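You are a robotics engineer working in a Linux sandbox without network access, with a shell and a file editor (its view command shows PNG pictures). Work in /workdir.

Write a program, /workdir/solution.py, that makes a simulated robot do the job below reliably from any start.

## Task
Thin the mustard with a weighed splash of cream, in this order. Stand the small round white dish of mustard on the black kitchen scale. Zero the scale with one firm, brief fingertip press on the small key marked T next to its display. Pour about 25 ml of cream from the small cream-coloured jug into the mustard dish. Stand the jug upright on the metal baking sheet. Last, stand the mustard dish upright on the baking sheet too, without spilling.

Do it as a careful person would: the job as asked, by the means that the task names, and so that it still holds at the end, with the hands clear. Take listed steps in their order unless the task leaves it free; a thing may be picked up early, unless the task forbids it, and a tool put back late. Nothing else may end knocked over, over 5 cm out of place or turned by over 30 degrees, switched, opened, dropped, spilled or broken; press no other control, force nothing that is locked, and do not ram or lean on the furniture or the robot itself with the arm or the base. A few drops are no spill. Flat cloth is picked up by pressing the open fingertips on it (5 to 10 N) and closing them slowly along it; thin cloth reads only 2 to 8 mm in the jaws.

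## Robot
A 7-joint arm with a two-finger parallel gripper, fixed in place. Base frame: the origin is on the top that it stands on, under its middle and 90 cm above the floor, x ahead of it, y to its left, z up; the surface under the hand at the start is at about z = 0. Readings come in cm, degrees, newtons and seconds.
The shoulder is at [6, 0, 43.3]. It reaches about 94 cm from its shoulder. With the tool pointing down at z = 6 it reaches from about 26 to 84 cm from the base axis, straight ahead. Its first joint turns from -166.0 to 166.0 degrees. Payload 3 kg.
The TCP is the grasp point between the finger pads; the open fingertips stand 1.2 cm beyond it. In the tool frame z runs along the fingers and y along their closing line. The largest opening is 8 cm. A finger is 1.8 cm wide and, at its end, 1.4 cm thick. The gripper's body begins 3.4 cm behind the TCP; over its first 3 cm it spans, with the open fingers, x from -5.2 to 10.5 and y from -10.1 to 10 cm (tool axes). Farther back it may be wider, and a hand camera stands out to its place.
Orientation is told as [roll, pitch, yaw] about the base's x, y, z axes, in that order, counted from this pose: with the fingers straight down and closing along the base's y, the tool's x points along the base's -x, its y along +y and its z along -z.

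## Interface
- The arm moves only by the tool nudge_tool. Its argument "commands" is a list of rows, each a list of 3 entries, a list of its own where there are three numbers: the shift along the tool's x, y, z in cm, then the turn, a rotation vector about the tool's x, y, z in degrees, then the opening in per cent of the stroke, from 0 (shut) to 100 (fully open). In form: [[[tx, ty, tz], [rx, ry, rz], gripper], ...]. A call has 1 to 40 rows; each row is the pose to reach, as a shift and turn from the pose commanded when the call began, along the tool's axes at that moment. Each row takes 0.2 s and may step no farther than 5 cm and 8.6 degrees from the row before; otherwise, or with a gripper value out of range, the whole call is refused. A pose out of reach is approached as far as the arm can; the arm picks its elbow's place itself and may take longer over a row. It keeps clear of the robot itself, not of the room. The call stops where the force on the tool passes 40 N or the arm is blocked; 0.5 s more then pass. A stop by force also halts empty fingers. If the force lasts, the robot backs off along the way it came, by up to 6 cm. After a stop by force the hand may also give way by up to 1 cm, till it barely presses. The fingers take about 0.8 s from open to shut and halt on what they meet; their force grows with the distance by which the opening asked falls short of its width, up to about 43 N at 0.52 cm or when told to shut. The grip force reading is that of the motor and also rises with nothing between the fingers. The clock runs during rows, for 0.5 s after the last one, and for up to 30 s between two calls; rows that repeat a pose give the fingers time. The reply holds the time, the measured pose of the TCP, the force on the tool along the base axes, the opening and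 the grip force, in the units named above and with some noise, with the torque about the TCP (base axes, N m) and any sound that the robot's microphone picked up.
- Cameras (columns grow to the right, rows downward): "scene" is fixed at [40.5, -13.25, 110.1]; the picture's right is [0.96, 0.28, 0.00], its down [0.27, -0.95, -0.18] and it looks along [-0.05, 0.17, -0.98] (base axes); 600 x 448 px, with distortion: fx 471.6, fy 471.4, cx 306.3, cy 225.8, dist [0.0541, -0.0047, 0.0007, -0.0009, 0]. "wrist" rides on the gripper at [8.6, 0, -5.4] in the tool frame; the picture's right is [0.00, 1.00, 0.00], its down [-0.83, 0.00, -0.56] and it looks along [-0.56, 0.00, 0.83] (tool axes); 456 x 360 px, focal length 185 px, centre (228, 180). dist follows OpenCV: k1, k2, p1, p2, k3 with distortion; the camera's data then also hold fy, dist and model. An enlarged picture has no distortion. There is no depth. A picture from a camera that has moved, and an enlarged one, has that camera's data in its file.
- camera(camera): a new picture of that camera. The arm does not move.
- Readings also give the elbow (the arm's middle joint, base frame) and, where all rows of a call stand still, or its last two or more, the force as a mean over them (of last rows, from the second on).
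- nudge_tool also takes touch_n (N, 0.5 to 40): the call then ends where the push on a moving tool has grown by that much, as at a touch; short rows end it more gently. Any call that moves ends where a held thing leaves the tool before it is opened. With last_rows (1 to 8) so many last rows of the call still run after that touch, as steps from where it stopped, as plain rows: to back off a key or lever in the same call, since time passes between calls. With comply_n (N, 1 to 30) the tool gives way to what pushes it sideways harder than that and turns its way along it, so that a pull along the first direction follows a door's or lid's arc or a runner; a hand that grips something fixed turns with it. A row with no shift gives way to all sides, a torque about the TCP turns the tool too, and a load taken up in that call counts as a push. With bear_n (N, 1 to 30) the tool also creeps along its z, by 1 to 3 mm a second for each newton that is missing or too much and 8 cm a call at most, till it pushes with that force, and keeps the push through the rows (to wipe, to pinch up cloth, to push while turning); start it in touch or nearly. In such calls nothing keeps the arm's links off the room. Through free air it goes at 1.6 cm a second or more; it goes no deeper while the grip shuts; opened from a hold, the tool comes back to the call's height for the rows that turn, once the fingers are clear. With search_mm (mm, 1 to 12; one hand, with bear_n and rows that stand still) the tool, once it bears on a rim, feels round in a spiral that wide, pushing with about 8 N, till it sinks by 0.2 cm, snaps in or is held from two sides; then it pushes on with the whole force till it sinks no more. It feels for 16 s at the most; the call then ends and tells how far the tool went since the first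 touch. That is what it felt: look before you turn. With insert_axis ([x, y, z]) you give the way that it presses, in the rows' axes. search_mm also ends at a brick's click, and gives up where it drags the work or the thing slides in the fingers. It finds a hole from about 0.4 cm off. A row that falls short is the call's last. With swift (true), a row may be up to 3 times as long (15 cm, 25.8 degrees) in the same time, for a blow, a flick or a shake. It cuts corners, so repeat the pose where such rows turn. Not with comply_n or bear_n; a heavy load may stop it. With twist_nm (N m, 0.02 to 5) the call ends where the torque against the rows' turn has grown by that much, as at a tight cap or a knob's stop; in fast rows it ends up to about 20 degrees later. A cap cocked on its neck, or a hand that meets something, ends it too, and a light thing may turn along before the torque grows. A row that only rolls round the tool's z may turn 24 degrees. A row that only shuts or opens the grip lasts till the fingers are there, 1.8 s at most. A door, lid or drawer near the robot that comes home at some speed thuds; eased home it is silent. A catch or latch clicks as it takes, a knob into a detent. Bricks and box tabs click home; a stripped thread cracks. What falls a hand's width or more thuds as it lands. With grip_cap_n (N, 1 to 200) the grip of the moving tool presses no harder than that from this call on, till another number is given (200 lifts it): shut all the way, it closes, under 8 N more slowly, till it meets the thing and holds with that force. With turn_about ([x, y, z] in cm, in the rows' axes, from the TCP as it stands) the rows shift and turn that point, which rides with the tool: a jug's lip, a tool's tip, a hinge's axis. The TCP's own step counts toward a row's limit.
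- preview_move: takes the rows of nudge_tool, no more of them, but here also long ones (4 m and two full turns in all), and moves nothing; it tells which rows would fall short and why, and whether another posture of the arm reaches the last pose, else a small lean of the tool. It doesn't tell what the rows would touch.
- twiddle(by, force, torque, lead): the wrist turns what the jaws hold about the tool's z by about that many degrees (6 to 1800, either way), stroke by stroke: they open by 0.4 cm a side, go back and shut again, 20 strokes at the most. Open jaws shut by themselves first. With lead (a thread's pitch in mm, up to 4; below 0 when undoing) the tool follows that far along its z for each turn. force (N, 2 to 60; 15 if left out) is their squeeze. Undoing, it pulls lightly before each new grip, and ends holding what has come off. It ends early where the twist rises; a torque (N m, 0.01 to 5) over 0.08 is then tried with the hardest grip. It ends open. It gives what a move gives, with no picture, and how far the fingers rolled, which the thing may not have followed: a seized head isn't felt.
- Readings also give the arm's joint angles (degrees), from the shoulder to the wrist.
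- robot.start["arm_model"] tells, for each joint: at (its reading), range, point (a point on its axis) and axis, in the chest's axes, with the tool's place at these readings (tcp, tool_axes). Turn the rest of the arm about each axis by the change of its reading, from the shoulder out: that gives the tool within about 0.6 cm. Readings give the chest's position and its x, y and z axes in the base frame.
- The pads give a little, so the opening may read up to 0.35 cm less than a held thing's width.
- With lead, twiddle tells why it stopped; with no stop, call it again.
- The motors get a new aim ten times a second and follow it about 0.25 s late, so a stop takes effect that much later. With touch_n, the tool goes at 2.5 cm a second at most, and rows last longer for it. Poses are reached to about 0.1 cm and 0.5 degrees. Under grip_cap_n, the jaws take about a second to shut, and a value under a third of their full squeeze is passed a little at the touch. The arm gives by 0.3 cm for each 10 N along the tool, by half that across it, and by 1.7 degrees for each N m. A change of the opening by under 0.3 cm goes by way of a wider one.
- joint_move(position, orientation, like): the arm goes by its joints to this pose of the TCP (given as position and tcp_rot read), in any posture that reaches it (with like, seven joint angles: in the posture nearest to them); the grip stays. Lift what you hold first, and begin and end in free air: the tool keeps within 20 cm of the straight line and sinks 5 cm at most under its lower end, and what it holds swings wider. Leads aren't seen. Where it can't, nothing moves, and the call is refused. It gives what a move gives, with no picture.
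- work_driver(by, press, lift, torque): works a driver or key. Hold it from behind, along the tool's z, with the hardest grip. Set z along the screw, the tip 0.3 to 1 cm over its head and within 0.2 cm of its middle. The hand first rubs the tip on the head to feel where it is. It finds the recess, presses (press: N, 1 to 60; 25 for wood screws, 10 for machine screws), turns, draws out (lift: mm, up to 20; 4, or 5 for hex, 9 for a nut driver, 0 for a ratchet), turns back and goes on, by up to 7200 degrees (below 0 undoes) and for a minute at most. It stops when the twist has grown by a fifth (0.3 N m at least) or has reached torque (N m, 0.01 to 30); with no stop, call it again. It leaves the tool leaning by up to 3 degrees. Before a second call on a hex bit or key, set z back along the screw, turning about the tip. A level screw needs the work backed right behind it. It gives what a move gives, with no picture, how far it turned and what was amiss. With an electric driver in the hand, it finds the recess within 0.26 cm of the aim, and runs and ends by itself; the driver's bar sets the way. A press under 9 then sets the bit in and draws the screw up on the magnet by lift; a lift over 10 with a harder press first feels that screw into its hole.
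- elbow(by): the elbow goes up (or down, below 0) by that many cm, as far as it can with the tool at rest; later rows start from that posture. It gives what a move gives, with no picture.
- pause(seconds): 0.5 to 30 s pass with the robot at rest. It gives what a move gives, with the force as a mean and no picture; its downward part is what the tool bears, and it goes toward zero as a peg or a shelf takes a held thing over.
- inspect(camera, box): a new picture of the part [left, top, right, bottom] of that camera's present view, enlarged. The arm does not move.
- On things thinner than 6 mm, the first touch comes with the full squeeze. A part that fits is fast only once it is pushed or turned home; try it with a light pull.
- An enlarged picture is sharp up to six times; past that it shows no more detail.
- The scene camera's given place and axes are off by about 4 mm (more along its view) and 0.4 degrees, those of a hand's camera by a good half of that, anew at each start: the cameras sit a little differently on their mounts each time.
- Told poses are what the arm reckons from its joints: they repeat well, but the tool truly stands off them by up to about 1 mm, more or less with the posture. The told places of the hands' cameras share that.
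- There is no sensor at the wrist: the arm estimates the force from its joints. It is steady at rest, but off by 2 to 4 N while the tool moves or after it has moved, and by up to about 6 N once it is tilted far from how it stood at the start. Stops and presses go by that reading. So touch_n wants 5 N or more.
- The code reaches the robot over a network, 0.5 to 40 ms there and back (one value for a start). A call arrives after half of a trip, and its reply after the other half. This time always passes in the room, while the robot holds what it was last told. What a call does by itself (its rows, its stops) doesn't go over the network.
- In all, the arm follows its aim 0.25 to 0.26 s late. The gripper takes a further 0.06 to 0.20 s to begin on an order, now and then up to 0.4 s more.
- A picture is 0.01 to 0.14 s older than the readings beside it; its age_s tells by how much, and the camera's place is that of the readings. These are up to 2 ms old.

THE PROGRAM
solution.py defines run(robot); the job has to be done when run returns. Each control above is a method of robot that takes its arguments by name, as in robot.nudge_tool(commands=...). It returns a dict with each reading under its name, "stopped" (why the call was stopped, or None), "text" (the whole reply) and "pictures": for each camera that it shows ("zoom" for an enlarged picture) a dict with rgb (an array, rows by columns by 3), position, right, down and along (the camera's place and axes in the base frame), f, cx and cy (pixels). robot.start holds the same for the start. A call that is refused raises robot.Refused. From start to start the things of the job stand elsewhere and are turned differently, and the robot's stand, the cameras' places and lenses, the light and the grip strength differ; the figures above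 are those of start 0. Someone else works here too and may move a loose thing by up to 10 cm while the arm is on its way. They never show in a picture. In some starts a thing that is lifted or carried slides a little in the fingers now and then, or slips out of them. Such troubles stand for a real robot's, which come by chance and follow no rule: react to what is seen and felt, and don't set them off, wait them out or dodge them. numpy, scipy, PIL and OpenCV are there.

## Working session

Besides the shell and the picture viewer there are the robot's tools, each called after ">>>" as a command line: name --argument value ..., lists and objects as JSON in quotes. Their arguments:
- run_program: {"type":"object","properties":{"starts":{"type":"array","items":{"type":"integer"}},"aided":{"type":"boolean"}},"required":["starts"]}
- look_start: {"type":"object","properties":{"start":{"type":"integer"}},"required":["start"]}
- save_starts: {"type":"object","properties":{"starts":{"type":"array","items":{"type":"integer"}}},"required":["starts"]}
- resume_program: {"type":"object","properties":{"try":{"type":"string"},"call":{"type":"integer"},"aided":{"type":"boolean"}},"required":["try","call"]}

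Start 0 reads:
time: 0.0
position: [23.41, 38.87, 29.53]
tcp_rot: [-0.1, 0.1, -0.1]
contact_force: [0.0, 0.0, 0.0]
ft_torque: [0.0, 0.0, 0.0]
gripper_width: 7.99
grip_force: 0.1
joint angles: [63.1, -7.7, 2.8, 150.3, 0.7, 37.6, 65.4]
elbow: [7.4, 3.72, 75.7]
chest position: [0.02, 0.0, 43.31]
chest axes: [[1.0, -0.0002, 0.0], [0.0002, 1.0, 0.0], [0.0, 0.0, 1.0]]
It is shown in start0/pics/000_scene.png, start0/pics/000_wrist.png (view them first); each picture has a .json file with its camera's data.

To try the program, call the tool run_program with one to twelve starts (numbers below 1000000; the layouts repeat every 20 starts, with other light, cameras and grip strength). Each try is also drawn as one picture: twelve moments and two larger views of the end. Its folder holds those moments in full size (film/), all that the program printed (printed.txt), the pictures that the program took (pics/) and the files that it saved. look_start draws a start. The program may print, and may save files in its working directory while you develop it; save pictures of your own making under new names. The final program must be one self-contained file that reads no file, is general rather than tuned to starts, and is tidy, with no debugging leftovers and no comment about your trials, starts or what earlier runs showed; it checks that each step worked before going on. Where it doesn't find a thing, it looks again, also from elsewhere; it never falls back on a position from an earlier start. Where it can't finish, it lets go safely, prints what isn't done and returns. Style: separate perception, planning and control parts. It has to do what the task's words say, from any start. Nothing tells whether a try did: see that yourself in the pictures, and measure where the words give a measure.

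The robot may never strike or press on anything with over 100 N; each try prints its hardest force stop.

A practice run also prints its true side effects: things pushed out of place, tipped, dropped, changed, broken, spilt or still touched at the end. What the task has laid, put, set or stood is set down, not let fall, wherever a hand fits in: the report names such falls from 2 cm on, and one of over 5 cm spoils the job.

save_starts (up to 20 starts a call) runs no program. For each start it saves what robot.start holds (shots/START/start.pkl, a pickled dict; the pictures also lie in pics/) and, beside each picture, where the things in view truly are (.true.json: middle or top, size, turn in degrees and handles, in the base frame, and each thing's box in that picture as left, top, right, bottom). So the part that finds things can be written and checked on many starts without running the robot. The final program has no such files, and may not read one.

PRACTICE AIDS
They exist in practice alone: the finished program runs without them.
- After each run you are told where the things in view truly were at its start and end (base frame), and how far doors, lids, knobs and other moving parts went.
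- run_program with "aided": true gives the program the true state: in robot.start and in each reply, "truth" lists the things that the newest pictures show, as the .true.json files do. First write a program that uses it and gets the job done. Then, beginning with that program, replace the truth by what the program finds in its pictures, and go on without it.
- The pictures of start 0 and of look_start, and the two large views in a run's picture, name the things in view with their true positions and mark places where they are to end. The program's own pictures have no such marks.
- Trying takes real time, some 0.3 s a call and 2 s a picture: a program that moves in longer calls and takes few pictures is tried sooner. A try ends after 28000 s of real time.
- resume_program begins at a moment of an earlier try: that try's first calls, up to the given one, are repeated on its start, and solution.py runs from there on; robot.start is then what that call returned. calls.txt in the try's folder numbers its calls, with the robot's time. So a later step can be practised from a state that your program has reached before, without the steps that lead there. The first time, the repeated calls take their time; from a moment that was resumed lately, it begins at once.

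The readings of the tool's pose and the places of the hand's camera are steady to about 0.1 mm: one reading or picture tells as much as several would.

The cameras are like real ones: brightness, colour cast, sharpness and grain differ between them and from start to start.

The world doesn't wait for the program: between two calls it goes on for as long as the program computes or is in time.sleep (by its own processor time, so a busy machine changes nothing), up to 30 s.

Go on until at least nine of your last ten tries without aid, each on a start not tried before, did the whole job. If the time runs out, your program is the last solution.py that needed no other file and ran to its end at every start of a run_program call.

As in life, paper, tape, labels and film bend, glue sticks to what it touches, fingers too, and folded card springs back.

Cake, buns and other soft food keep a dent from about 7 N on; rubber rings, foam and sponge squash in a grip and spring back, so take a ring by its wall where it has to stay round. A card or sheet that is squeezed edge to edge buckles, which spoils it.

```bash
cd /workdir; ls -laR . | head -50; cat start0/pics/*.json; nproc; free -g; python3 -c "import cv2, scipy, numpy; print(cv2.__version__, scipy.__version__, numpy.__version__)"; pip list 2>/dev/null
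```

```text
.:
total 16
drwxr-xr-x  4 agent agent 4096 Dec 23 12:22 .
drwxr-xr-x 22 root  root  4096 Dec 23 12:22 ..
drwxr-xr-x  2 agent agent 4096 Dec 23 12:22 pics
drwxr-xr-x  3 agent agent 4096 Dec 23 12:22 start0

./pics:
total 8
drwxr-xr-x 2 agent agent 4096 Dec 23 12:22 .
drwxr-xr-x 4 agent agent 4096 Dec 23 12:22 ..

./start0:
total 12
drwxr-xr-x 3 agent agent 4096 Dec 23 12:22 .
drwxr-xr-x 4 agent agent 4096 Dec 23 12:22 ..
drwxr-xr-x 2 agent agent 4096 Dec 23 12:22 pics

./start0/pics:
total 608
drwxr-xr-x 2 agent agent   4096 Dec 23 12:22 .
drwxr-xr-x 3 agent agent   4096 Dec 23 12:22 ..
-rw-r--r-- 1 agent agent    271 Jan  1  1970 000_scene.json
-rw-r--r-- 1 agent agent 365639 Jan  1  1970 000_scene.png
-rw-r--r-- 1 agent agent    191 Jan  1  1970 000_wrist.json
-rw-r--r-- 1 agent agent 237544 Jan  1  1970 000_wrist.png
{"position": [40.5, -13.25, 110.1], "right": [0.9615, 0.275, 0.0], "down": [0.2707, -0.9465, -0.1758], "along": [-0.0483, 0.169, -0.9844], "f": 471.6, "cx": 306.3, "cy": 225.8, "fy": 471.4, "dist": [0.0541, -0.0047, 0.0007, -0.0009, 0], "model": "radial", "age_s": 0.073}{"position": [14.85, 38.9, 34.99], "right": [0.001, 1.0, -0.0028], "down": [0.8278, 0.0007, 0.5609], "along": [0.5609, -0.0029, -0.8278], "f": 185.1, "cx": 228.0, "cy": 180.0, "age_s": 0.029}2
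               total        used        free      shared  buff/cache   available
Mem:               3           0           3           0           0           3
Swap:              0           0           0
4.12.0 1.16.1 2.3.5
```

View /workdir/start0/pics/000_scene.png

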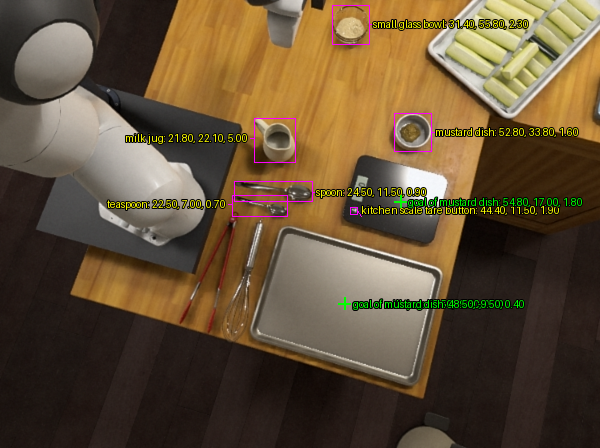

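View /workdir/start0/pics/000_wrist.png

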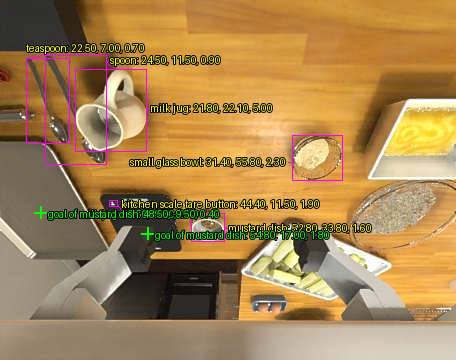

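>>> save_starts --starts '[0,1,2,3,4,5,6,7,8,9,10,11,12,13,14,15,16,17,18,19]'

```text
shots/0: start.pkl, pics/000_scene.true.json, pics/000_wrist.true.json
shots/1: start.pkl, pics/000_scene.true.json, pics/000_wrist.true.json
shots/2: start.pkl, pics/000_scene.true.json, pics/000_wrist.true.json
shots/3: start.pkl, pics/000_scene.true.json, pics/000_wrist.true.json
shots/4: start.pkl, pics/000_scene.true.json, pics/000_wrist.true.json
shots/5: start.pkl, pics/000_scene.true.json, pics/000_wrist.true.json
shots/6: start.pkl, pics/000_scene.true.json, pics/000_wrist.true.json
shots/7: start.pkl, pics/000_scene.true.json, pics/000_wrist.true.json
shots/8: start.pkl, pics/000_scene.true.json, pics/000_wrist.true.json
shots/9: start.pkl, pics/000_scene.true.json, pics/000_wrist.true.json
shots/10: start.pkl, pics/000_scene.true.json, pics/000_wrist.true.json
shots/11: start.pkl, pics/000_scene.true.json, pics/000_wrist.true.json
shots/12: start.pkl, pics/000_scene.true.json, pics/000_wrist.true.json
shots/13: start.pkl, pics/000_scene.true.json, pics/000_wrist.true.json
shots/14: start.pkl, pics/000_scene.true.json, pics/000_wrist.true.json
shots/15: start.pkl, pics/000_scene.true.json, pics/000_wrist.true.json
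shots/16: start.pkl, pics/000_scene.true.json, pics/000_wrist.true.json
shots/17: start.pkl, pics/000_scene.true.json, pics/000_wrist.true.json
shots/18: start.pkl, pics/000_scene.true.json, pics/000_wrist.true.json
shots/19: start.pkl, pics/000_scene.true.json, pics/000_wrist.true.json
```

```bash
cd /workdir; ls -R shots/0; cat shots/0/pics/000_scene.true.json; echo; cat shots/0/pics/000_wrist.true.json; echo; python3 -c "
import pickle
d=pickle.load(open('shots/0/start.pkl','rb'))
for k,v in d.items():
    if k=='pictures':
        for c,p in v.items():
            print(c,{a:(b if a!='rgb' else (b.shape,b.dtype)) for a,b in p.items()})
    else: print(k,':',v)
"
python3 - <<'E'
from PIL import Image
import pickle
for cam in ['scene','wrist']:
  for g in range(0,20,6):
    ims=[Image.fromarray(pickle.load(open(f'/workdir/shots/{s}/start.pkl','rb'))['pictures'][cam]['rgb']) for s in range(g,min(20,g+6))]
    w,h=ims[0].size
    M=Image.new('RGB',(w*3,h*2))
    for i,im in enumerate(ims): M.paste(im,((i%3)*w,(i//3)*h))
    M.save(f'/tmp/{cam}_{g}.png')
E
```

```text
shots/0:
pics
start.pkl

shots/0/pics:
000_scene.json
000_scene.png
000_scene.true.json
000_wrist.json
000_wrist.png
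000_wrist.true.json
{"time_s": 0.0, "things": [{"name": "mustard dish", "centre": [52.8, 33.8, 1.6], "size": [8.4, 8.4, 3.1], "yaw": -176.0, "tilt": 0, "foot_top_z": [0.0, 3.1], "box": [394, 113, 431, 151]}, {"name": "kitchen scale pan", "top": [54.8, 17.0, 1.8], "size": [14.6, 14.0], "yaw": -90.0}, {"name": "kitchen scale tare button", "centre": [44.4, 11.5, 1.9], "handles": [[44.4, 11.5, 2.1]], "moves": "slides", "axis": [0.0, 0.0, -1.0], "now": -0.0, "shut_open": [0.0, 0.2], "box": [350, 207, 357, 214]}, {"name": "milk jug", "centre": [21.8, 22.1, 5.0], "size": [11.5, 7.5, 10.0], "yaw": 151.0, "tilt": 0, "foot_top_z": [0.0, 10.0], "handles": [[17.1, 24.6, 6.4]], "box": [254, 118, 295, 162]}, {"name": "baking sheet", "top": [48.5, -9.5, 0.4], "size": [35.5, 23.5], "yaw": 0.0}, {"name": "small glass bowl", "centre": [31.4, 55.8, 2.3], "size": [9.0, 9.0, 4.6], "yaw": -90.0, "tilt": 0, "foot_top_z": [0.0, 4.6], "box": [332, 5, 369, 44]}, {"name": "spoon", "centre": [24.5, 11.5, 0.9], "size": [18.9, 3.9, 1.8], "yaw": 6.0, "tilt": 0, "foot_top_z": [0.0, 1.8], "handles": [[21.9, 11.2, 0.8]], "box": [234, 181, 312, 201]}, {"name": "teaspoon", "centre": [22.5, 7.0, 0.7], "size": [14.0, 2.9, 1.4], "yaw": -2.0, "tilt": 0, "foot_top_z": [0.0, 1.4], "handles": [[20.6, 7.1, 0.7]], "box": [232, 195, 287, 216]}]}
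{"time_s": 0.0, "things": [{"name": "mustard dish", "centre": [52.8, 33.8, 1.6], "size": [8.4, 8.4, 3.1], "yaw": -176.0, "tilt": 0, "foot_top_z": [0.0, 3.1], "box": [191, 213, 224, 241]}, {"name": "kitchen scale pan", "top": [54.8, 17.0, 1.8], "size": [14.6, 14.0], "yaw": -90.0}, {"name": "kitchen scale tare button", "centre": [44.4, 11.5, 1.9], "handles": [[44.4, 11.5, 2.1]], "moves": "slides", "axis": [0.0, 0.0, -1.0], "now": -0.0, "shut_open": [0.0, 0.2], "box": [109, 200, 117, 206]}, {"name": "milk jug", "centre": [21.8, 22.1, 5.0], "size": [11.5, 7.5, 10.0], "yaw": 151.0, "tilt": 0, "foot_top_z": [0.0, 10.0], "handles": [[17.1, 24.6, 6.4]], "box": [75, 69, 146, 151]}, {"name": "baking sheet", "top": [48.5, -9.5, 0.4], "size": [35.5, 23.5], "yaw": 0.0}, {"name": "small glass bowl", "centre": [31.4, 55.8, 2.3], "size": [9.0, 9.0, 4.6], "yaw": -90.0, "tilt": 0, "foot_top_z": [0.0, 4.6], "box": [292, 135, 342, 180]}, {"name": "spoon", "centre": [24.5, 11.5, 0.9], "size": [18.9, 3.9, 1.8], "yaw": 6.0, "tilt": 0, "foot_top_z": [0.0, 1.8], "handles": [[21.9, 11.2, 0.8]], "box": [45, 55, 106, 164]}, {"name": "teaspoon", "centre": [22.5, 7.0, 0.7], "size": [14.0, 2.9, 1.4], "yaw": -2.0, "tilt": 0, "foot_top_z": [0.0, 1.4], "handles": [[20.6, 7.1, 0.7]], "box": [26, 58, 69, 143]}]}
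stopped : None
text : time: 0.0
position: [23.41, 38.87, 29.53]
tcp_rot: [-0.1, 0.1, -0.1]
contact_force: [0.0, 0.0, 0.0]
ft_torque: [0.0, 0.0, 0.0]
gripper_width: 7.99
grip_force: 0.1
joint angles: [63.1, -7.7, 2.8, 150.3, 0.7, 37.6, 65.4]
elbow: [7.4, 3.72, 75.7]
chest position: [0.02, 0.0, 43.31]
chest axes: [[1.0, -0.0002, 0.0], [0.0002, 1.0, 0.0], [0.0, 0.0, 1.0]]
time : 0.0
position : [23.41, 38.87, 29.53]
tcp_rot : [-0.1, 0.1, -0.1]
contact_force : [0.0, 0.0, 0.0]
ft_torque : [0.0, 0.0, 0.0]
gripper_width : 7.99
grip_force : 0.1
joint angles : [63.1, -7.7, 2.8, 150.3, 0.7, 37.6, 65.4]
elbow : [7.4, 3.72, 75.7]
chest position : [0.02, 0.0, 43.31]
chest axes : [[1.0, -0.0002, 0.0], [0.0002, 1.0, 0.0], [0.0, 0.0, 1.0]]
scene {'position': array([ 40.5 , -13.25, 110.1 ]), 'right': array([0.9615, 0.275 , 0.    ]), 'down': array([ 0.2707, -0.9465, -0.1758]), 'along': array([-0.0483,  0.169 , -0.9844]), 'f': 471.6, 'cx': 306.3, 'cy': 225.8, 'fy': 471.4, 'dist': array([ 0.0541, -0.0047,  0.0007, -0.0009,  0.    ]), 'model': 'radial', 'age_s': 0.073, 'rgb': ((448, 600, 3), dtype('uint8'))}
wrist {'position': array([14.85, 38.9 , 34.99]), 'right': array([ 0.001 ,  1.    , -0.0028]), 'down': array([8.278e-01, 7.000e-04, 5.609e-01]), 'along': array([ 0.5609, -0.0029, -0.8278]), 'f': 185.1, 'cx': 228.0, 'cy': 180.0, 'age_s': 0.029, 'rgb': ((360, 456, 3), dtype('uint8'))}
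arm_model : {'at': [63.13, -7.73, 2.81, 150.27, 0.67, 37.58, 65.43], 'range': [[-164.0, 164.0], [-99.0, 99.0], [-164.0, 164.0], [6.0, 174.0], [-164.0, 164.0], [-33.0, 179.0], [-209.0, 119.0]], 'point': [[6.0, 0.0, 0.0], [6.0, 0.0, 0.0], [4.08, -3.79, 31.32], [7.41, 3.68, 32.42], [19.76, 30.91, 6.96], [19.76, 30.91, 6.96], [23.41, 38.89, -3.76]], 'axis': [[0.0, 0.0, 1.0], [-0.8921, 0.4519, 0.0], [-0.0608, -0.1199, 0.9909], [-0.913, 0.408, -0.0066], [0.2529, 0.553, -0.7939], [-0.9091, 0.4165, 0.0005], [-0.0014, -0.0018, -1.0]], 'slides': [False, False, False, False, False, False, False], 'tcp': [23.4, 38.87, -13.76], 'tool_axes': [[-1.0, 0.0008, 0.0014], [0.0008, 1.0, -0.0018], [-0.0014, -0.0018, -1.0]]}
```

View /tmp/scene_0.png

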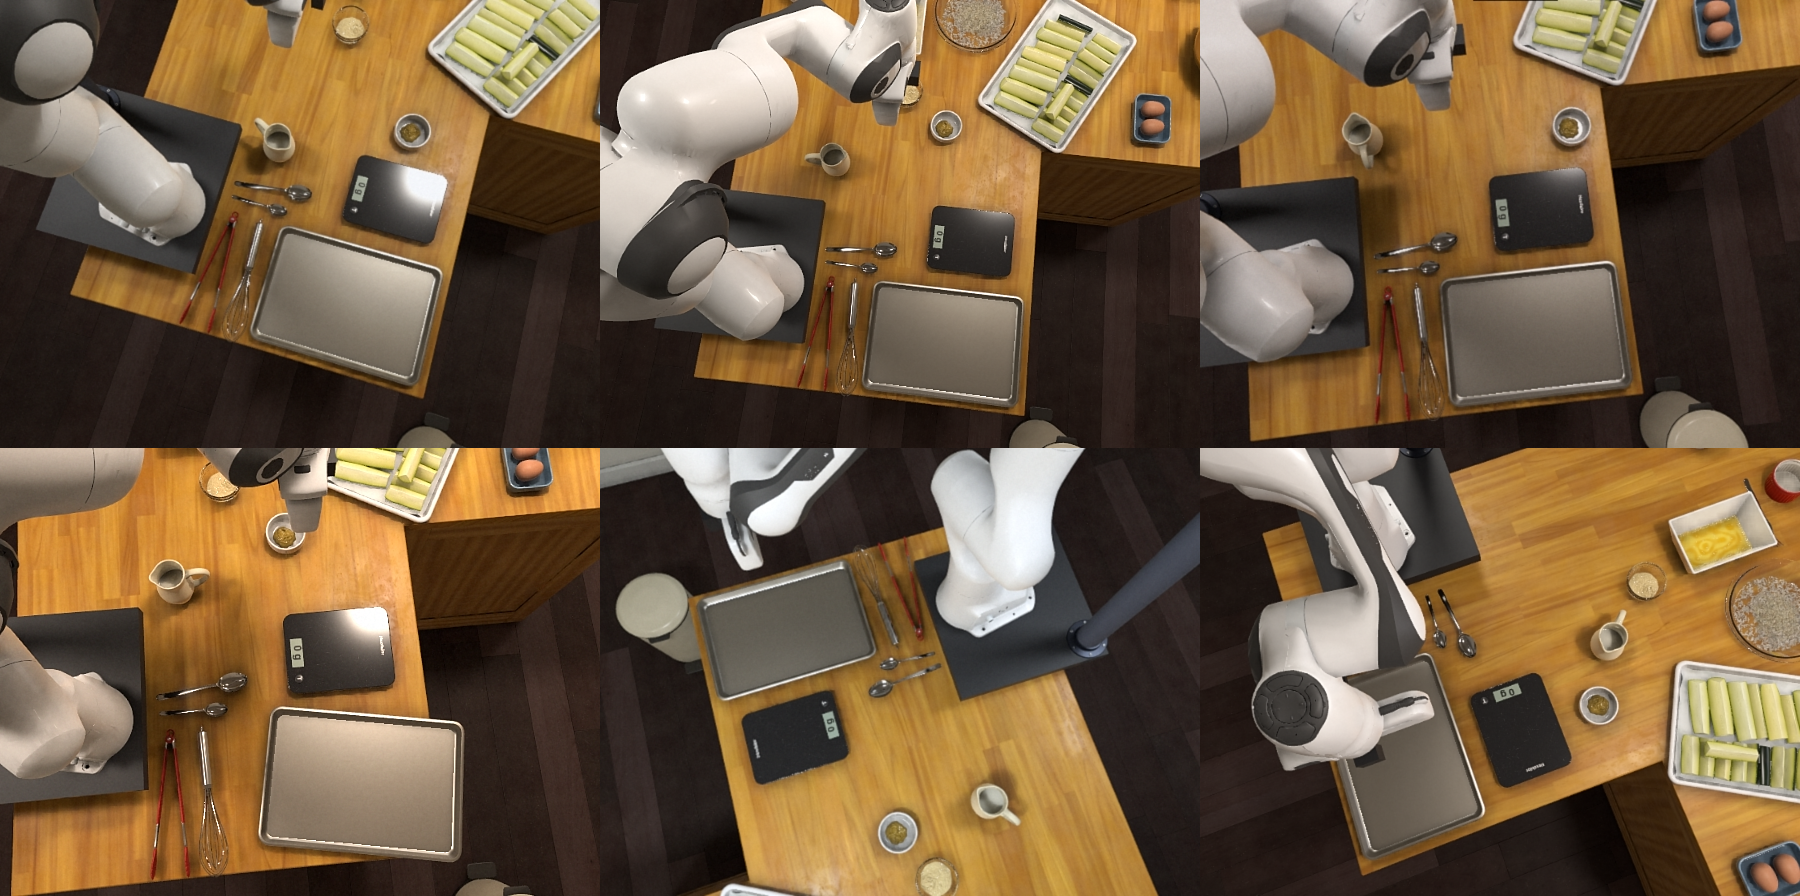

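View /tmp/scene_6.png

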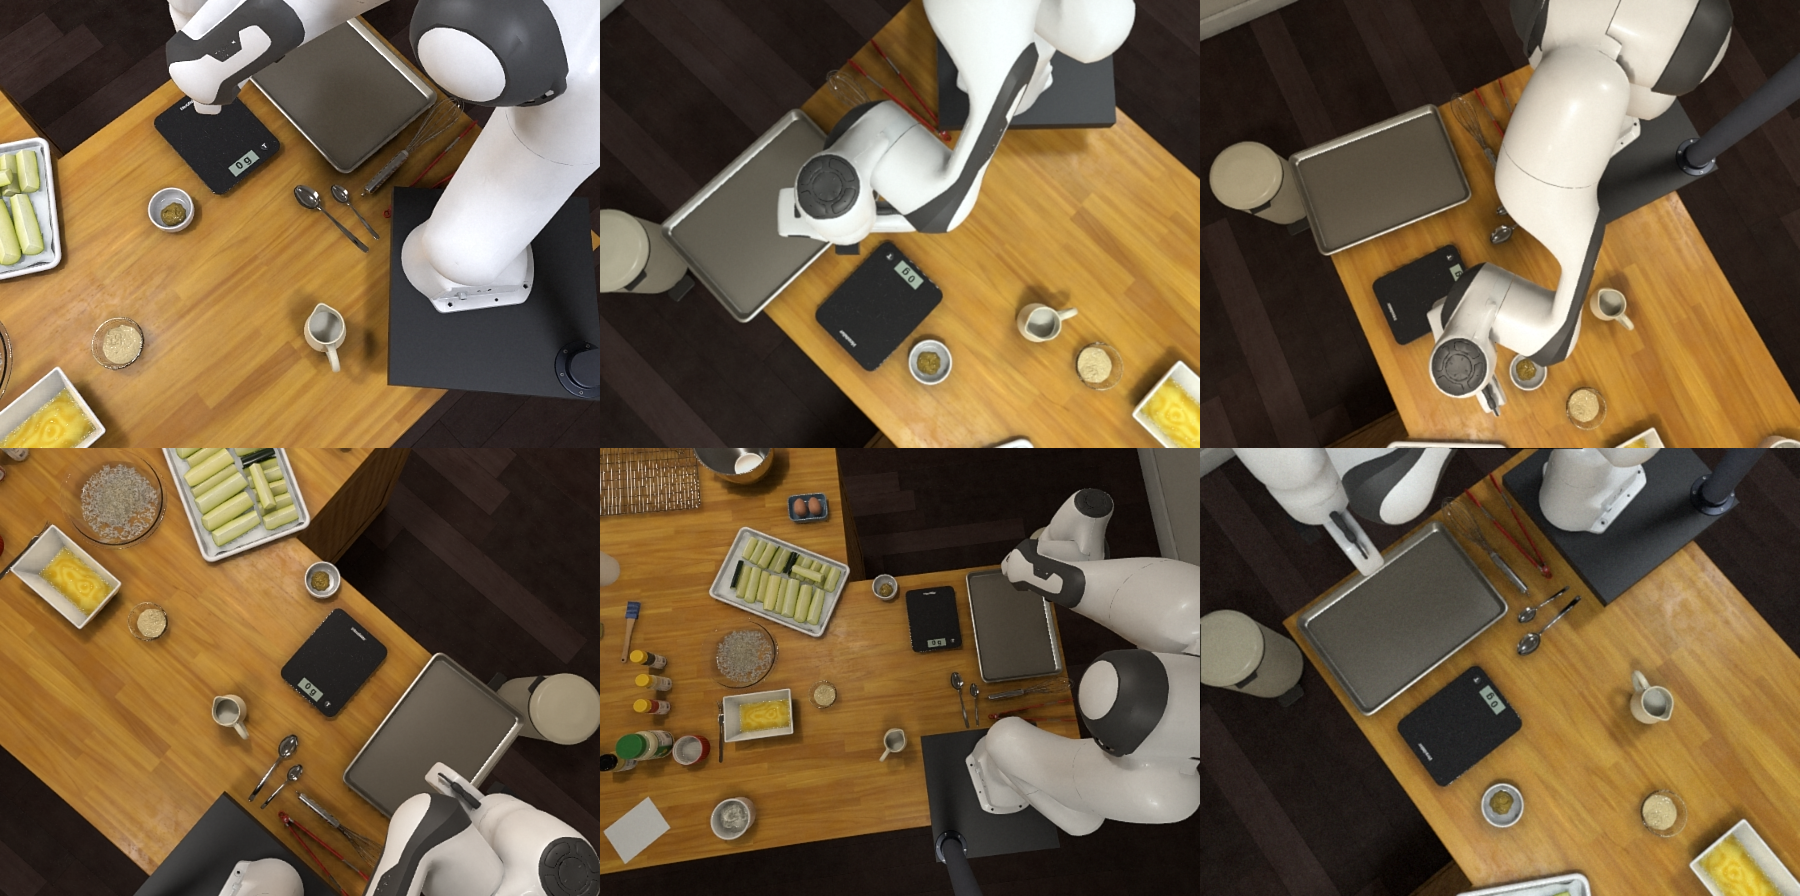

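View /tmp/scene_12.png

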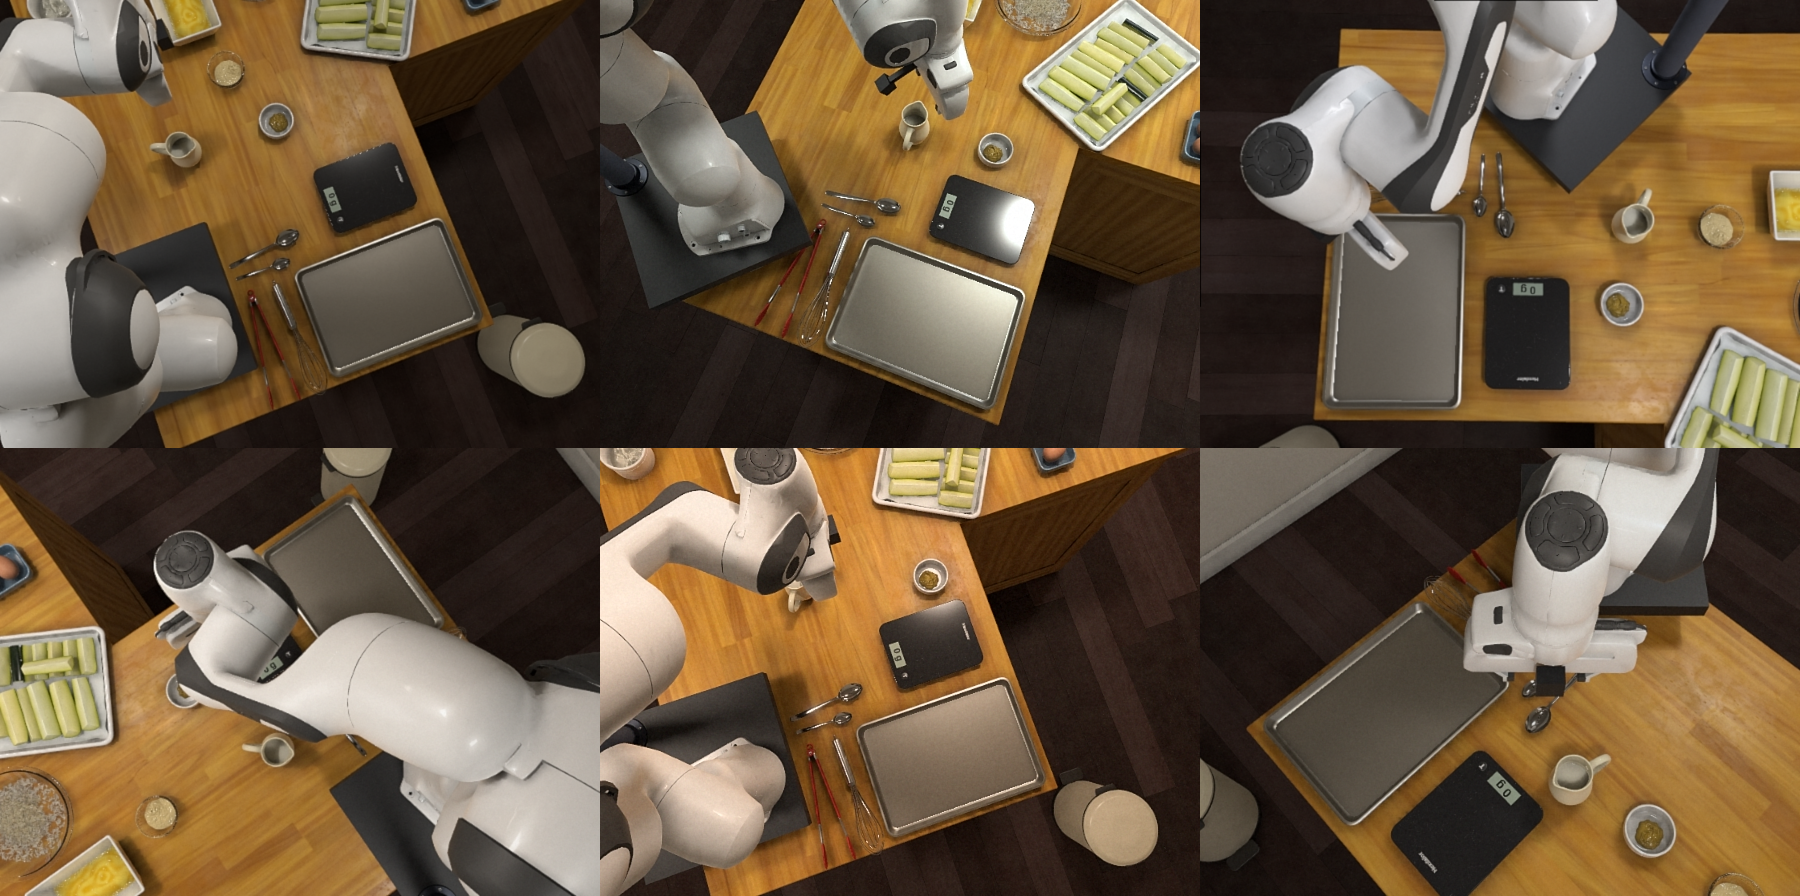

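```bash
cd /workdir; python3 - <<'E'
import json,pickle,numpy as np
for s in range(20):
    d=pickle.load(open(f'shots/{s}/start.pkl','rb'))
    T={}
    for c in ['scene','wrist']:
        for t in json.load(open(f'shots/{s}/pics/000_{c}.true.json'))['things']: T[t['name']]=t
    p=d['pictures']['scene']
    print('==',s,'tcp',d['position'],d['tcp_rot'],'q',d['joint angles'],'cam',p['position'],p['along'],p['f'],p['rgb'].shape, 'chest',d['chest position'], 'wf',d['pictures']['wrist']['f'],d['pictures']['wrist']['rgb'].shape)
    for n in ['mustard dish','milk jug','kitchen scale pan','kitchen scale tare button','baking sheet','small glass bowl']:
        if n in T:
            t=T[n]; print('   ',n,t.get('centre',t.get('top')),t.get('size'),t.get('yaw'),t.get('handles',''),t.get('foot_top_z',''))
    print('    others',[n for n in T if n not in ['mustard dish','milk jug','kitchen scale pan','kitchen scale tare button','baking sheet','small glass bowl']])
E
```

```text
== 0 tcp [23.41, 38.87, 29.53] [-0.1, 0.1, -0.1] q [63.1, -7.7, 2.8, 150.3, 0.7, 37.6, 65.4] cam [ 40.5  -13.25 110.1 ] [-0.0483  0.169  -0.9844] 471.6 (448, 600, 3) chest [0.02, 0.0, 43.31] wf 185.1 (360, 456, 3)
    mustard dish [52.8, 33.8, 1.6] [8.4, 8.4, 3.1] -176.0  [0.0, 3.1]
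    milk jug [21.8, 22.1, 5.0] [11.5, 7.5, 10.0] 151.0 [[17.1, 24.6, 6.4]] [0.0, 10.0]
    kitchen scale pan [54.8, 17.0, 1.8] [14.6, 14.0] -90.0  
    kitchen scale tare button [44.4, 11.5, 1.9] None None [[44.4, 11.5, 2.1]] 
    baking sheet [48.5, -9.5, 0.4] [35.5, 23.5] 0.0  
    small glass bowl [31.4, 55.8, 2.3] [9.0, 9.0, 4.6] -90.0  [0.0, 4.6]
    others ['spoon', 'teaspoon']
== 1 tcp [30.49, 41.71, 33.42] [0.0, 0.0, -0.1] q [57.6, -3.2, 2.1, 137.9, 0.2, 45.3, 59.5] cam [ 37.93  -0.96 117.98] [-0.0189  0.169  -0.9854] 448.7 (448, 600, 3) chest [0.0, 0.01, 43.32] wf 185.1 (360, 456, 3)
    mustard dish [43.3, 47.5, 1.6] [8.4, 8.4, 3.1] -96.0  [0.0, 3.1]
    milk jug [13.3, 33.4, 5.0] [11.5, 7.5, 10.0] -174.0 [[8.0, 32.9, 6.4]] [0.0, 10.0]
    kitchen scale pan [54.8, 17.0, 1.8] [14.6, 14.0] -90.0  
    kitchen scale tare button [44.4, 11.5, 1.9] None None [[44.4, 11.5, 2.1]] 
    baking sheet [48.5, -9.5, 0.4] [35.5, 23.5] 0.0  
    small glass bowl [31.4, 55.8, 2.3] [9.0, 9.0, 4.6] -90.0  [0.0, 4.6]
    others ['spoon']
== 2 tcp [36.0, 33.42, 33.09] [0.0, 0.0, 0.0] q [44.4, -8.4, 3.7, 144.5, 0.8, 43.8, 47.5] cam [ 42.85  -5.5  114.11] [ 0.0139  0.1322 -0.9911] 511.9 (448, 600, 3) chest [0.01, 0.0, 43.3] wf 185.1 (360, 456, 3)
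    mustard dish [62.0, 29.8, 1.6] [8.4, 8.4, 3.1] -147.0  [0.0, 3.1]
    milk jug [16.3, 29.5, 5.0] [11.5, 7.5, 10.0] -82.0 [[17.1, 24.2, 6.4]] [0.0, 10.0]
    kitchen scale pan [54.8, 12.0, 1.8] [14.6, 14.0] -90.0  
    kitchen scale tare button [44.4, 6.5, 1.9] None None [[44.4, 6.5, 2.1]] 
    baking sheet [48.5, -14.5, 0.4] [35.5, 23.5] 0.0  
    small glass bowl [31.4, 50.8, 2.3] [9.0, 9.0, 4.6] -90.0  [0.0, 4.6]
    others ['kitchen scale', 'spoon', 'zucchini stick']
== 3 tcp [46.86, 30.71, 34.33] [0.0, -0.1, 0.0] q [36.3, 0.3, 0.6, 132.2, -0.1, 47.5, 37.0] cam [ 42.9  -17.23 117.29] [ 0.0186  0.208  -0.978 ] 579.0 (448, 600, 3) chest [-0.01, -0.01, 43.3] wf 185.1 (360, 456, 3)
    mustard dish [44.3, 38.4, 1.6] [8.4, 8.4, 3.1] -89.0  [0.0, 3.1]
    milk jug [22.5, 28.1, 5.0] [11.5, 7.5, 10.0] 7.0 [[27.8, 28.8, 6.4]] [0.0, 10.0]
    kitchen scale pan [54.8, 12.0, 1.8] [14.6, 14.0] -90.0  
    kitchen scale tare button [44.4, 6.5, 1.9] None None [[44.4, 6.5, 2.1]] 
    baking sheet [55.1, -15.0, 0.4] [35.5, 23.5] 170.0  
    small glass bowl [31.4, 50.8, 2.3] [9.0, 9.0, 4.6] -90.0  [0.0, 4.6]
    others ['kitchen scale', 'zucchini stick']
== 4 tcp [45.88, -15.39, 35.6] [-0.1, 0.0, 0.0] q [16.1, -18.3, -37.2, 146.6, -14.6, 49.1, -10.0] cam [ 32.68  38.51 116.64] [-0.0723 -0.2309 -0.9703] 497.3 (448, 600, 3) chest [-0.0, 0.0, 43.3] wf 185.1 (360, 456, 3)
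    mustard dish [36.5, 44.3, 1.6] [8.4, 8.4, 3.1] 72.0  [0.0, 3.1]
    milk jug [14.6, 45.4, 5.0] [11.5, 7.5, 10.0] 125.0 [[11.6, 49.8, 6.4]] [0.0, 10.0]
    kitchen scale pan [54.8, 17.0, 1.8] [14.6, 14.0] -90.0  
    kitchen scale tare button [44.4, 11.5, 1.9] None None [[44.4, 11.5, 2.1]] 
    baking sheet [48.5, -9.5, 0.9] [39.0, 27.0, 1.8] 0.0  [0.0, 1.8]
    others ['whisk', 'tongs']
== 5 tcp [48.11, -5.96, 35.33] [0.0, 0.0, -0.1] q [-5.1, -14.8, -2.9, 147.4, -1.1, 47.4, -7.2] cam [ 61.16  10.99 109.06] [-0.1824  0.068  -0.9809] 483.6 (448, 600, 3) chest [0.01, -0.01, 43.3] wf 185.1 (360, 456, 3)
    mustard dish [54.2, 35.0, 1.6] [8.4, 8.4, 3.1] -177.0  [0.0, 3.1]
    milk jug [40.7, 43.2, 5.0] [11.5, 7.5, 10.0] 134.0 [[37.0, 47.0, 6.4]] [0.0, 10.0]
    kitchen scale pan [54.8, 17.0, 1.8] [14.6, 14.0] -90.0  
    kitchen scale tare button [44.4, 11.5, 1.9] None None [[44.4, 11.5, 2.1]] 
    baking sheet [48.5, -9.5, 0.9] [39.0, 27.0, 1.8] 0.0  [0.0, 1.8]
    others ['kitchen scale', 'teaspoon', 'spoon']
== 6 tcp [45.25, -24.25, 27.08] [0.0, 0.0, 0.0] q [-31.5, 1.0, -0.2, 144.6, 0.0, 34.4, -31.7] cam [ 27.98  27.45 110.2 ] [ 0.0199 -0.3029 -0.9528] 594.7 (448, 600, 3) chest [-0.0, -0.01, 43.3] wf 185.1 (360, 456, 3)
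    mustard dish [56.3, -8.6, 1.6] [8.4, 8.4, 3.1] 167.0  [0.0, 3.1]
    milk jug [25.0, 14.5, 5.0] [11.5, 7.5, 10.0] 108.0 [[23.3, 19.6, 6.4]] [0.0, 10.0]
    kitchen scale pan [50.8, -26.7, 1.8] [14.6, 14.0] -135.0  
    kitchen scale tare button [39.5, -23.3, 1.9] None None [[39.5, -23.3, 2.1]] 
    baking sheet [27.6, -41.0, 0.9] [39.0, 27.0, 1.8] -45.0  [0.0, 1.8]
    others ['kitchen scale', 'spoon', 'teaspoon', 'whisk']
== 7 tcp [36.95, -28.42, 29.31] [0.0, 0.0, 0.1] q [-41.8, -8.4, -0.8, 151.5, -0.1, 36.9, -42.6] cam [ 49.33 -20.62 115.56] [-0.145   0.0019 -0.9894] 555.4 (448, 600, 3) chest [0.01, -0.0, 43.29] wf 185.1 (360, 456, 3)
    mustard dish [60.7, -15.4, 1.6] [8.4, 8.4, 3.1] 32.0  [0.0, 3.1]
    milk jug [52.7, 7.5, 5.0] [11.5, 7.5, 10.0] 109.0 [[51.0, 12.5, 6.4]] [0.0, 10.0]
    kitchen scale pan [50.8, -26.7, 1.8] [14.6, 14.0] -135.0  
    kitchen scale tare button [39.5, -23.3, 1.9] None None [[39.5, -23.3, 2.1]] 
    baking sheet [30.1, -47.7, 0.9] [39.0, 27.0, 1.8] -47.0  [0.0, 1.8]
    others ['kitchen scale', 'spoon', 'teaspoon', 'whisk', 'tongs']
== 8 tcp [46.01, 31.9, 29.12] [0.0, 0.0, 0.0] q [37.8, 5.7, 0.8, 134.3, -0.1, 40.0, 38.7] cam [ 37.67  28.13 119.74] [-0.0754 -0.1462 -0.9864] 491.2 (448, 600, 3) chest [0.01, -0.01, 43.31] wf 185.1 (360, 456, 3)
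    mustard dish [39.4, 43.2, 1.6] [8.4, 8.4, 3.1] 44.0  [0.0, 3.1]
    milk jug [15.9, 39.5, 5.0] [11.5, 7.5, 10.0] 106.0 [[14.5, 44.7, 6.4]] [0.0, 10.0]
    kitchen scale pan [54.8, 17.0, 1.8] [14.6, 14.0] -90.0  
    kitchen scale tare button [44.4, 11.5, 1.9] None None [[44.4, 11.5, 2.1]] 
    baking sheet [51.3, -13.8, 0.4] [35.5, 23.5] 175.0  
    small glass bowl [31.4, 55.8, 2.3] [9.0, 9.0, 4.6] -90.0  [0.0, 4.6]
    others ['kitchen scale', 'spoon', 'zucchini stick', 'teaspoon']
== 9 tcp [46.51, -10.01, 36.09] [0.0, 0.0, -0.1] q [-5.5, -17.2, -8.4, 148.3, -3.3, 48.8, -11.3] cam [ 42.05  22.03 113.26] [ 0.0342  0.03   -0.999 ] 471.2 (448, 600, 3) chest [0.0, 0.01, 43.29] wf 185.1 (360, 456, 3)
    mustard dish [66.0, 37.1, 1.6] [8.4, 8.4, 3.1] 170.0  [0.0, 3.1]
    milk jug [28.0, 31.0, 5.0] [11.5, 7.5, 10.0] -104.0 [[26.7, 25.9, 6.4]] [0.0, 10.0]
    kitchen scale pan [54.8, 22.0, 1.8] [14.6, 14.0] -90.0  
    kitchen scale tare button [44.4, 16.5, 1.9] None None [[44.4, 16.5, 2.1]] 
    baking sheet [53.2, -9.2, 0.9] [39.0, 27.0, 1.8] -177.0  [0.0, 1.8]
    others ['whisk', 'tongs']
== 10 tcp [54.38, -13.39, 26.84] [0.0, -0.1, 0.0] q [-52.6, 8.8, 36.6, 136.7, -8.8, 36.4, -9.2] cam [ 17.99  25.86 113.12] [ 0.1467 -0.0178 -0.989 ] 339.9 (448, 600, 3) chest [0.0, -0.01, 43.3] wf 185.1 (360, 456, 3)
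    mustard dish [65.8, 27.0, 1.6] [8.4, 8.4, 3.1] -93.0  [0.0, 3.1]
    milk jug [13.0, 30.6, 5.0] [11.5, 7.5, 10.0] 138.0 [[9.0, 34.2, 6.4]] [0.0, 10.0]
    kitchen scale pan [54.8, 12.0, 1.8] [14.6, 14.0] -90.0  
    kitchen scale tare button [44.4, 6.5, 1.9] None None [[44.4, 6.5, 2.1]] 
    baking sheet [48.5, -14.5, 0.9] [39.0, 27.0, 1.8] 0.0  [0.0, 1.8]
    others ['kitchen scale', 'whisk', 'teaspoon', 'spoon', 'tongs']
== 11 tcp [47.83, -8.16, 36.95] [0.0, 0.0, 0.0] q [-8.3, -16.3, -2.7, 146.2, -1.0, 50.1, -10.3] cam [ 48.98  34.15 111.35] [-0.0976 -0.1258 -0.9872] 520.3 (448, 600, 3) chest [-0.0, -0.0, 43.3] wf 185.1 (360, 456, 3)
    mustard dish [55.8, 40.3, 1.6] [8.4, 8.4, 3.1] -30.0  [0.0, 3.1]
    milk jug [19.4, 41.0, 5.0] [11.5, 7.5, 10.0] -100.0 [[18.5, 35.8, 6.4]] [0.0, 10.0]
    kitchen scale pan [54.8, 22.0, 1.8] [14.6, 14.0] -90.0  
    kitchen scale tare button [44.4, 16.5, 1.9] None None [[44.4, 16.5, 2.1]] 
    baking sheet [48.5, -4.5, 0.9] [39.0, 27.0, 1.8] 0.0  [0.0, 1.8]
    others ['whisk']
== 12 tcp [19.75, 47.62, 35.01] [0.0, 0.0, 0.0] q [71.7, -2.8, 2.1, 134.8, 0.1, 48.0, 73.8] cam [ 32.05   3.55 117.67] [ 0.0303  0.0806 -0.9963] 476.7 (448, 600, 3) chest [0.0, 0.01, 43.3] wf 185.1 (360, 456, 3)
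    mustard dish [38.5, 40.1, 1.6] [8.4, 8.4, 3.1] 58.0  [0.0, 3.1]
    milk jug [13.6, 40.9, 5.0] [11.5, 7.5, 10.0] 159.0 [[8.6, 42.8, 6.4]] [0.0, 10.0]
    kitchen scale pan [54.8, 17.0, 1.8] [14.6, 14.0] -90.0  
    kitchen scale tare button [44.4, 11.5, 1.9] None None [[44.4, 11.5, 2.1]] 
    baking sheet [48.5, -9.5, 0.4] [35.5, 23.5] 0.0  
    small glass bowl [31.4, 55.8, 2.3] [9.0, 9.0, 4.6] -90.0  [0.0, 4.6]
    others ['rectangular dish']
== 13 tcp [48.58, 0.26, 27.45] [0.0, 0.0, -0.1] q [7.1, -4.9, -6.9, 151.0, -1.0, 33.8, 1.1] cam [ 22.98 -44.65 105.12] [ 0.1212  0.2636 -0.957 ] 453.2 (448, 600, 3) chest [0.01, 0.01, 43.3] wf 185.1 (360, 456, 3)
    mustard dish [64.0, -7.6, 1.6] [8.4, 8.4, 3.1] -107.0  [0.0, 3.1]
    milk jug [46.6, 4.1, 5.0] [11.5, 7.5, 10.0] -132.0 [[43.1, 0.2, 6.4]] [0.0, 10.0]
    kitchen scale pan [54.3, -23.2, 1.8] [14.6, 14.0] -135.0  
    kitchen scale tare button [43.1, -19.7, 1.9] None None [[43.1, -19.7, 2.1]] 
    baking sheet [31.1, -37.5, 0.4] [35.5, 23.5] -45.0  
    small glass bowl [65.2, 20.8, 2.3] [9.0, 9.0, 4.6] -135.0  [0.0, 4.6]
    others ['spoon', 'kitchen scale', 'teaspoon']
== 14 tcp [45.8, 4.87, 35.17] [0.0, 0.1, -0.1] q [4.6, -19.0, 2.4, 151.7, 1.1, 47.3, 6.2] cam [ 40.44  29.74 111.62] [-0.1161 -0.1195 -0.986 ] 535.3 (448, 600, 3) chest [-0.01, -0.02, 43.3] wf 185.1 (360, 456, 3)
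    mustard dish [22.2, 44.5, 1.6] [8.4, 8.4, 3.1] 37.0  [0.0, 3.1]
    milk jug [7.8, 34.0, 5.0] [11.5, 7.5, 10.0] -160.0 [[2.8, 32.1, 6.4]] [0.0, 10.0]
    kitchen scale pan [40.9, 36.6, 1.8] [14.6, 14.0] -45.0  
    kitchen scale tare button [37.4, 25.4, 1.9] None None [[37.4, 25.4, 2.1]] 
    baking sheet [55.2, 13.4, 0.9] [39.0, 27.0, 1.8] 45.0  [0.0, 1.8]
    others ['whisk', 'tongs', 'teaspoon', 'spoon']
== 15 tcp [52.97, 17.44, 30.85] [0.0, 0.1, -0.1] q [19.7, 2.3, 0.6, 135.7, -0.1, 42.2, 20.5] cam [ 31.22  16.48 111.51] [ 0.0634 -0.0444 -0.997 ] 475.1 (448, 600, 3) chest [-0.0, 0.0, 43.31] wf 185.1 (360, 456, 3)
    mustard dish [51.3, 35.6, 1.6] [8.4, 8.4, 3.1] 21.0  [0.0, 3.1]
    milk jug [29.2, 27.4, 5.0] [11.5, 7.5, 10.0] 48.0 [[32.8, 31.4, 6.4]] [0.0, 10.0]
    kitchen scale pan [54.8, 17.0, 1.8] [14.6, 14.0] -90.0  
    kitchen scale tare button [44.4, 11.5, 1.9] None None [[44.4, 11.5, 2.1]] 
    baking sheet [48.5, -9.5, 0.9] [39.0, 27.0, 1.8] 0.0  [0.0, 1.8]
    others ['kitchen scale', 'spoon']
== 16 tcp [35.04, 33.57, 34.03] [0.0, 0.0, -0.1] q [46.7, -10.3, 2.5, 145.0, 0.6, 45.3, 48.7] cam [ 39.8   -1.05 112.55] [ 0.0382  0.1106 -0.9931] 465.5 (448, 600, 3) chest [-0.0, -0.01, 43.31] wf 185.1 (360, 456, 3)
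    mustard dish [58.3, 32.7, 1.6] [8.4, 8.4, 3.1] -96.0  [0.0, 3.1]
    milk jug [26.9, 38.7, 5.0] [11.5, 7.5, 10.0] -118.0 [[24.5, 34.0, 6.4]] [0.0, 10.0]
    kitchen scale pan [54.8, 17.0, 1.8] [14.6, 14.0] -90.0  
    kitchen scale tare button [44.4, 11.5, 1.9] None None [[44.4, 11.5, 2.1]] 
    baking sheet [48.5, -9.5, 0.4] [35.5, 23.5] 0.0  
    small glass bowl [31.4, 55.8, 2.3] [9.0, 9.0, 4.6] -90.0  [0.0, 4.6]
    others ['spoon', 'kitchen scale', 'teaspoon']
== 17 tcp [41.21, -10.39, 37.06] [0.0, 0.0, 0.0] q [-16.4, -27.6, -0.1, 155.9, -0.1, 51.6, -16.4] cam [ 73.43 -14.96 104.95] [-0.4264 -0.0057 -0.9045] 597.0 (448, 600, 3) chest [0.0, -0.0, 43.29] wf 185.1 (360, 456, 3)
    mustard dish [54.0, 8.7, 1.6] [8.4, 8.4, 3.1] 105.0  [0.0, 3.1]
    milk jug [45.5, -2.8, 5.0] [11.5, 7.5, 10.0] 120.0 [[42.9, 1.8, 6.4]] [0.0, 10.0]
    kitchen scale pan [54.3, -23.2, 1.8] [14.6, 14.0] -135.0  
    kitchen scale tare button [43.1, -19.7, 1.9] None None [[43.1, -19.7, 2.1]] 
    baking sheet [31.1, -37.5, 0.4] [35.5, 23.5] -45.0  
    others ['spoon', 'kitchen scale', 'teaspoon', 'whisk']
== 18 tcp [49.5, 26.18, 30.09] [0.0, 0.0, 0.0] q [30.7, 4.0, 0.4, 134.8, -0.1, 41.2, 31.1] cam [ 74.18  29.15 139.42] [-0.2659 -0.1205 -0.9564] 597.0 (448, 600, 3) chest [0.02, -0.0, 43.3] wf 185.1 (360, 456, 3)
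    mustard dish [53.6, 38.3, 1.6] [8.4, 8.4, 3.1] 156.0  [0.0, 3.1]
    milk jug [39.9, 43.1, 5.0] [11.5, 7.5, 10.0] 137.0 [[36.0, 46.8, 6.4]] [0.0, 10.0]
    kitchen scale pan [54.8, 22.0, 1.8] [14.6, 14.0] -90.0  
    kitchen scale tare button [44.4, 16.5, 1.9] None None [[44.4, 16.5, 2.1]] 
    baking sheet [48.5, -4.5, 0.9] [39.0, 27.0, 1.8] 0.0  [0.0, 1.8]
    others ['kitchen scale']
== 19 tcp [46.41, 14.08, 27.21] [0.0, 0.0, 0.0] q [16.2, -4.1, 3.1, 150.7, 0.4, 33.5, 18.9] cam [ 36.77  31.04 144.03] [-0.0353 -0.1689 -0.985 ] 597.0 (448, 600, 3) chest [0.0, -0.01, 43.31] wf 185.1 (360, 456, 3)
    mustard dish [50.0, 32.6, 1.6] [8.4, 8.4, 3.1] 84.0  [0.0, 3.1]
    milk jug [27.8, 29.8, 5.0] [11.5, 7.5, 10.0] 34.0 [[32.2, 32.8, 6.4]] [0.0, 10.0]
    kitchen scale pan [54.8, 17.0, 1.8] [14.6, 14.0] -90.0  
    kitchen scale tare button [44.4, 11.5, 1.9] None None [[44.4, 11.5, 2.1]] 
    baking sheet [48.5, -9.5, 0.9] [39.0, 27.0, 1.8] 0.0  [0.0, 1.8]
    others ['kitchen scale', 'spoon', 'teaspoon', 'whisk']
```

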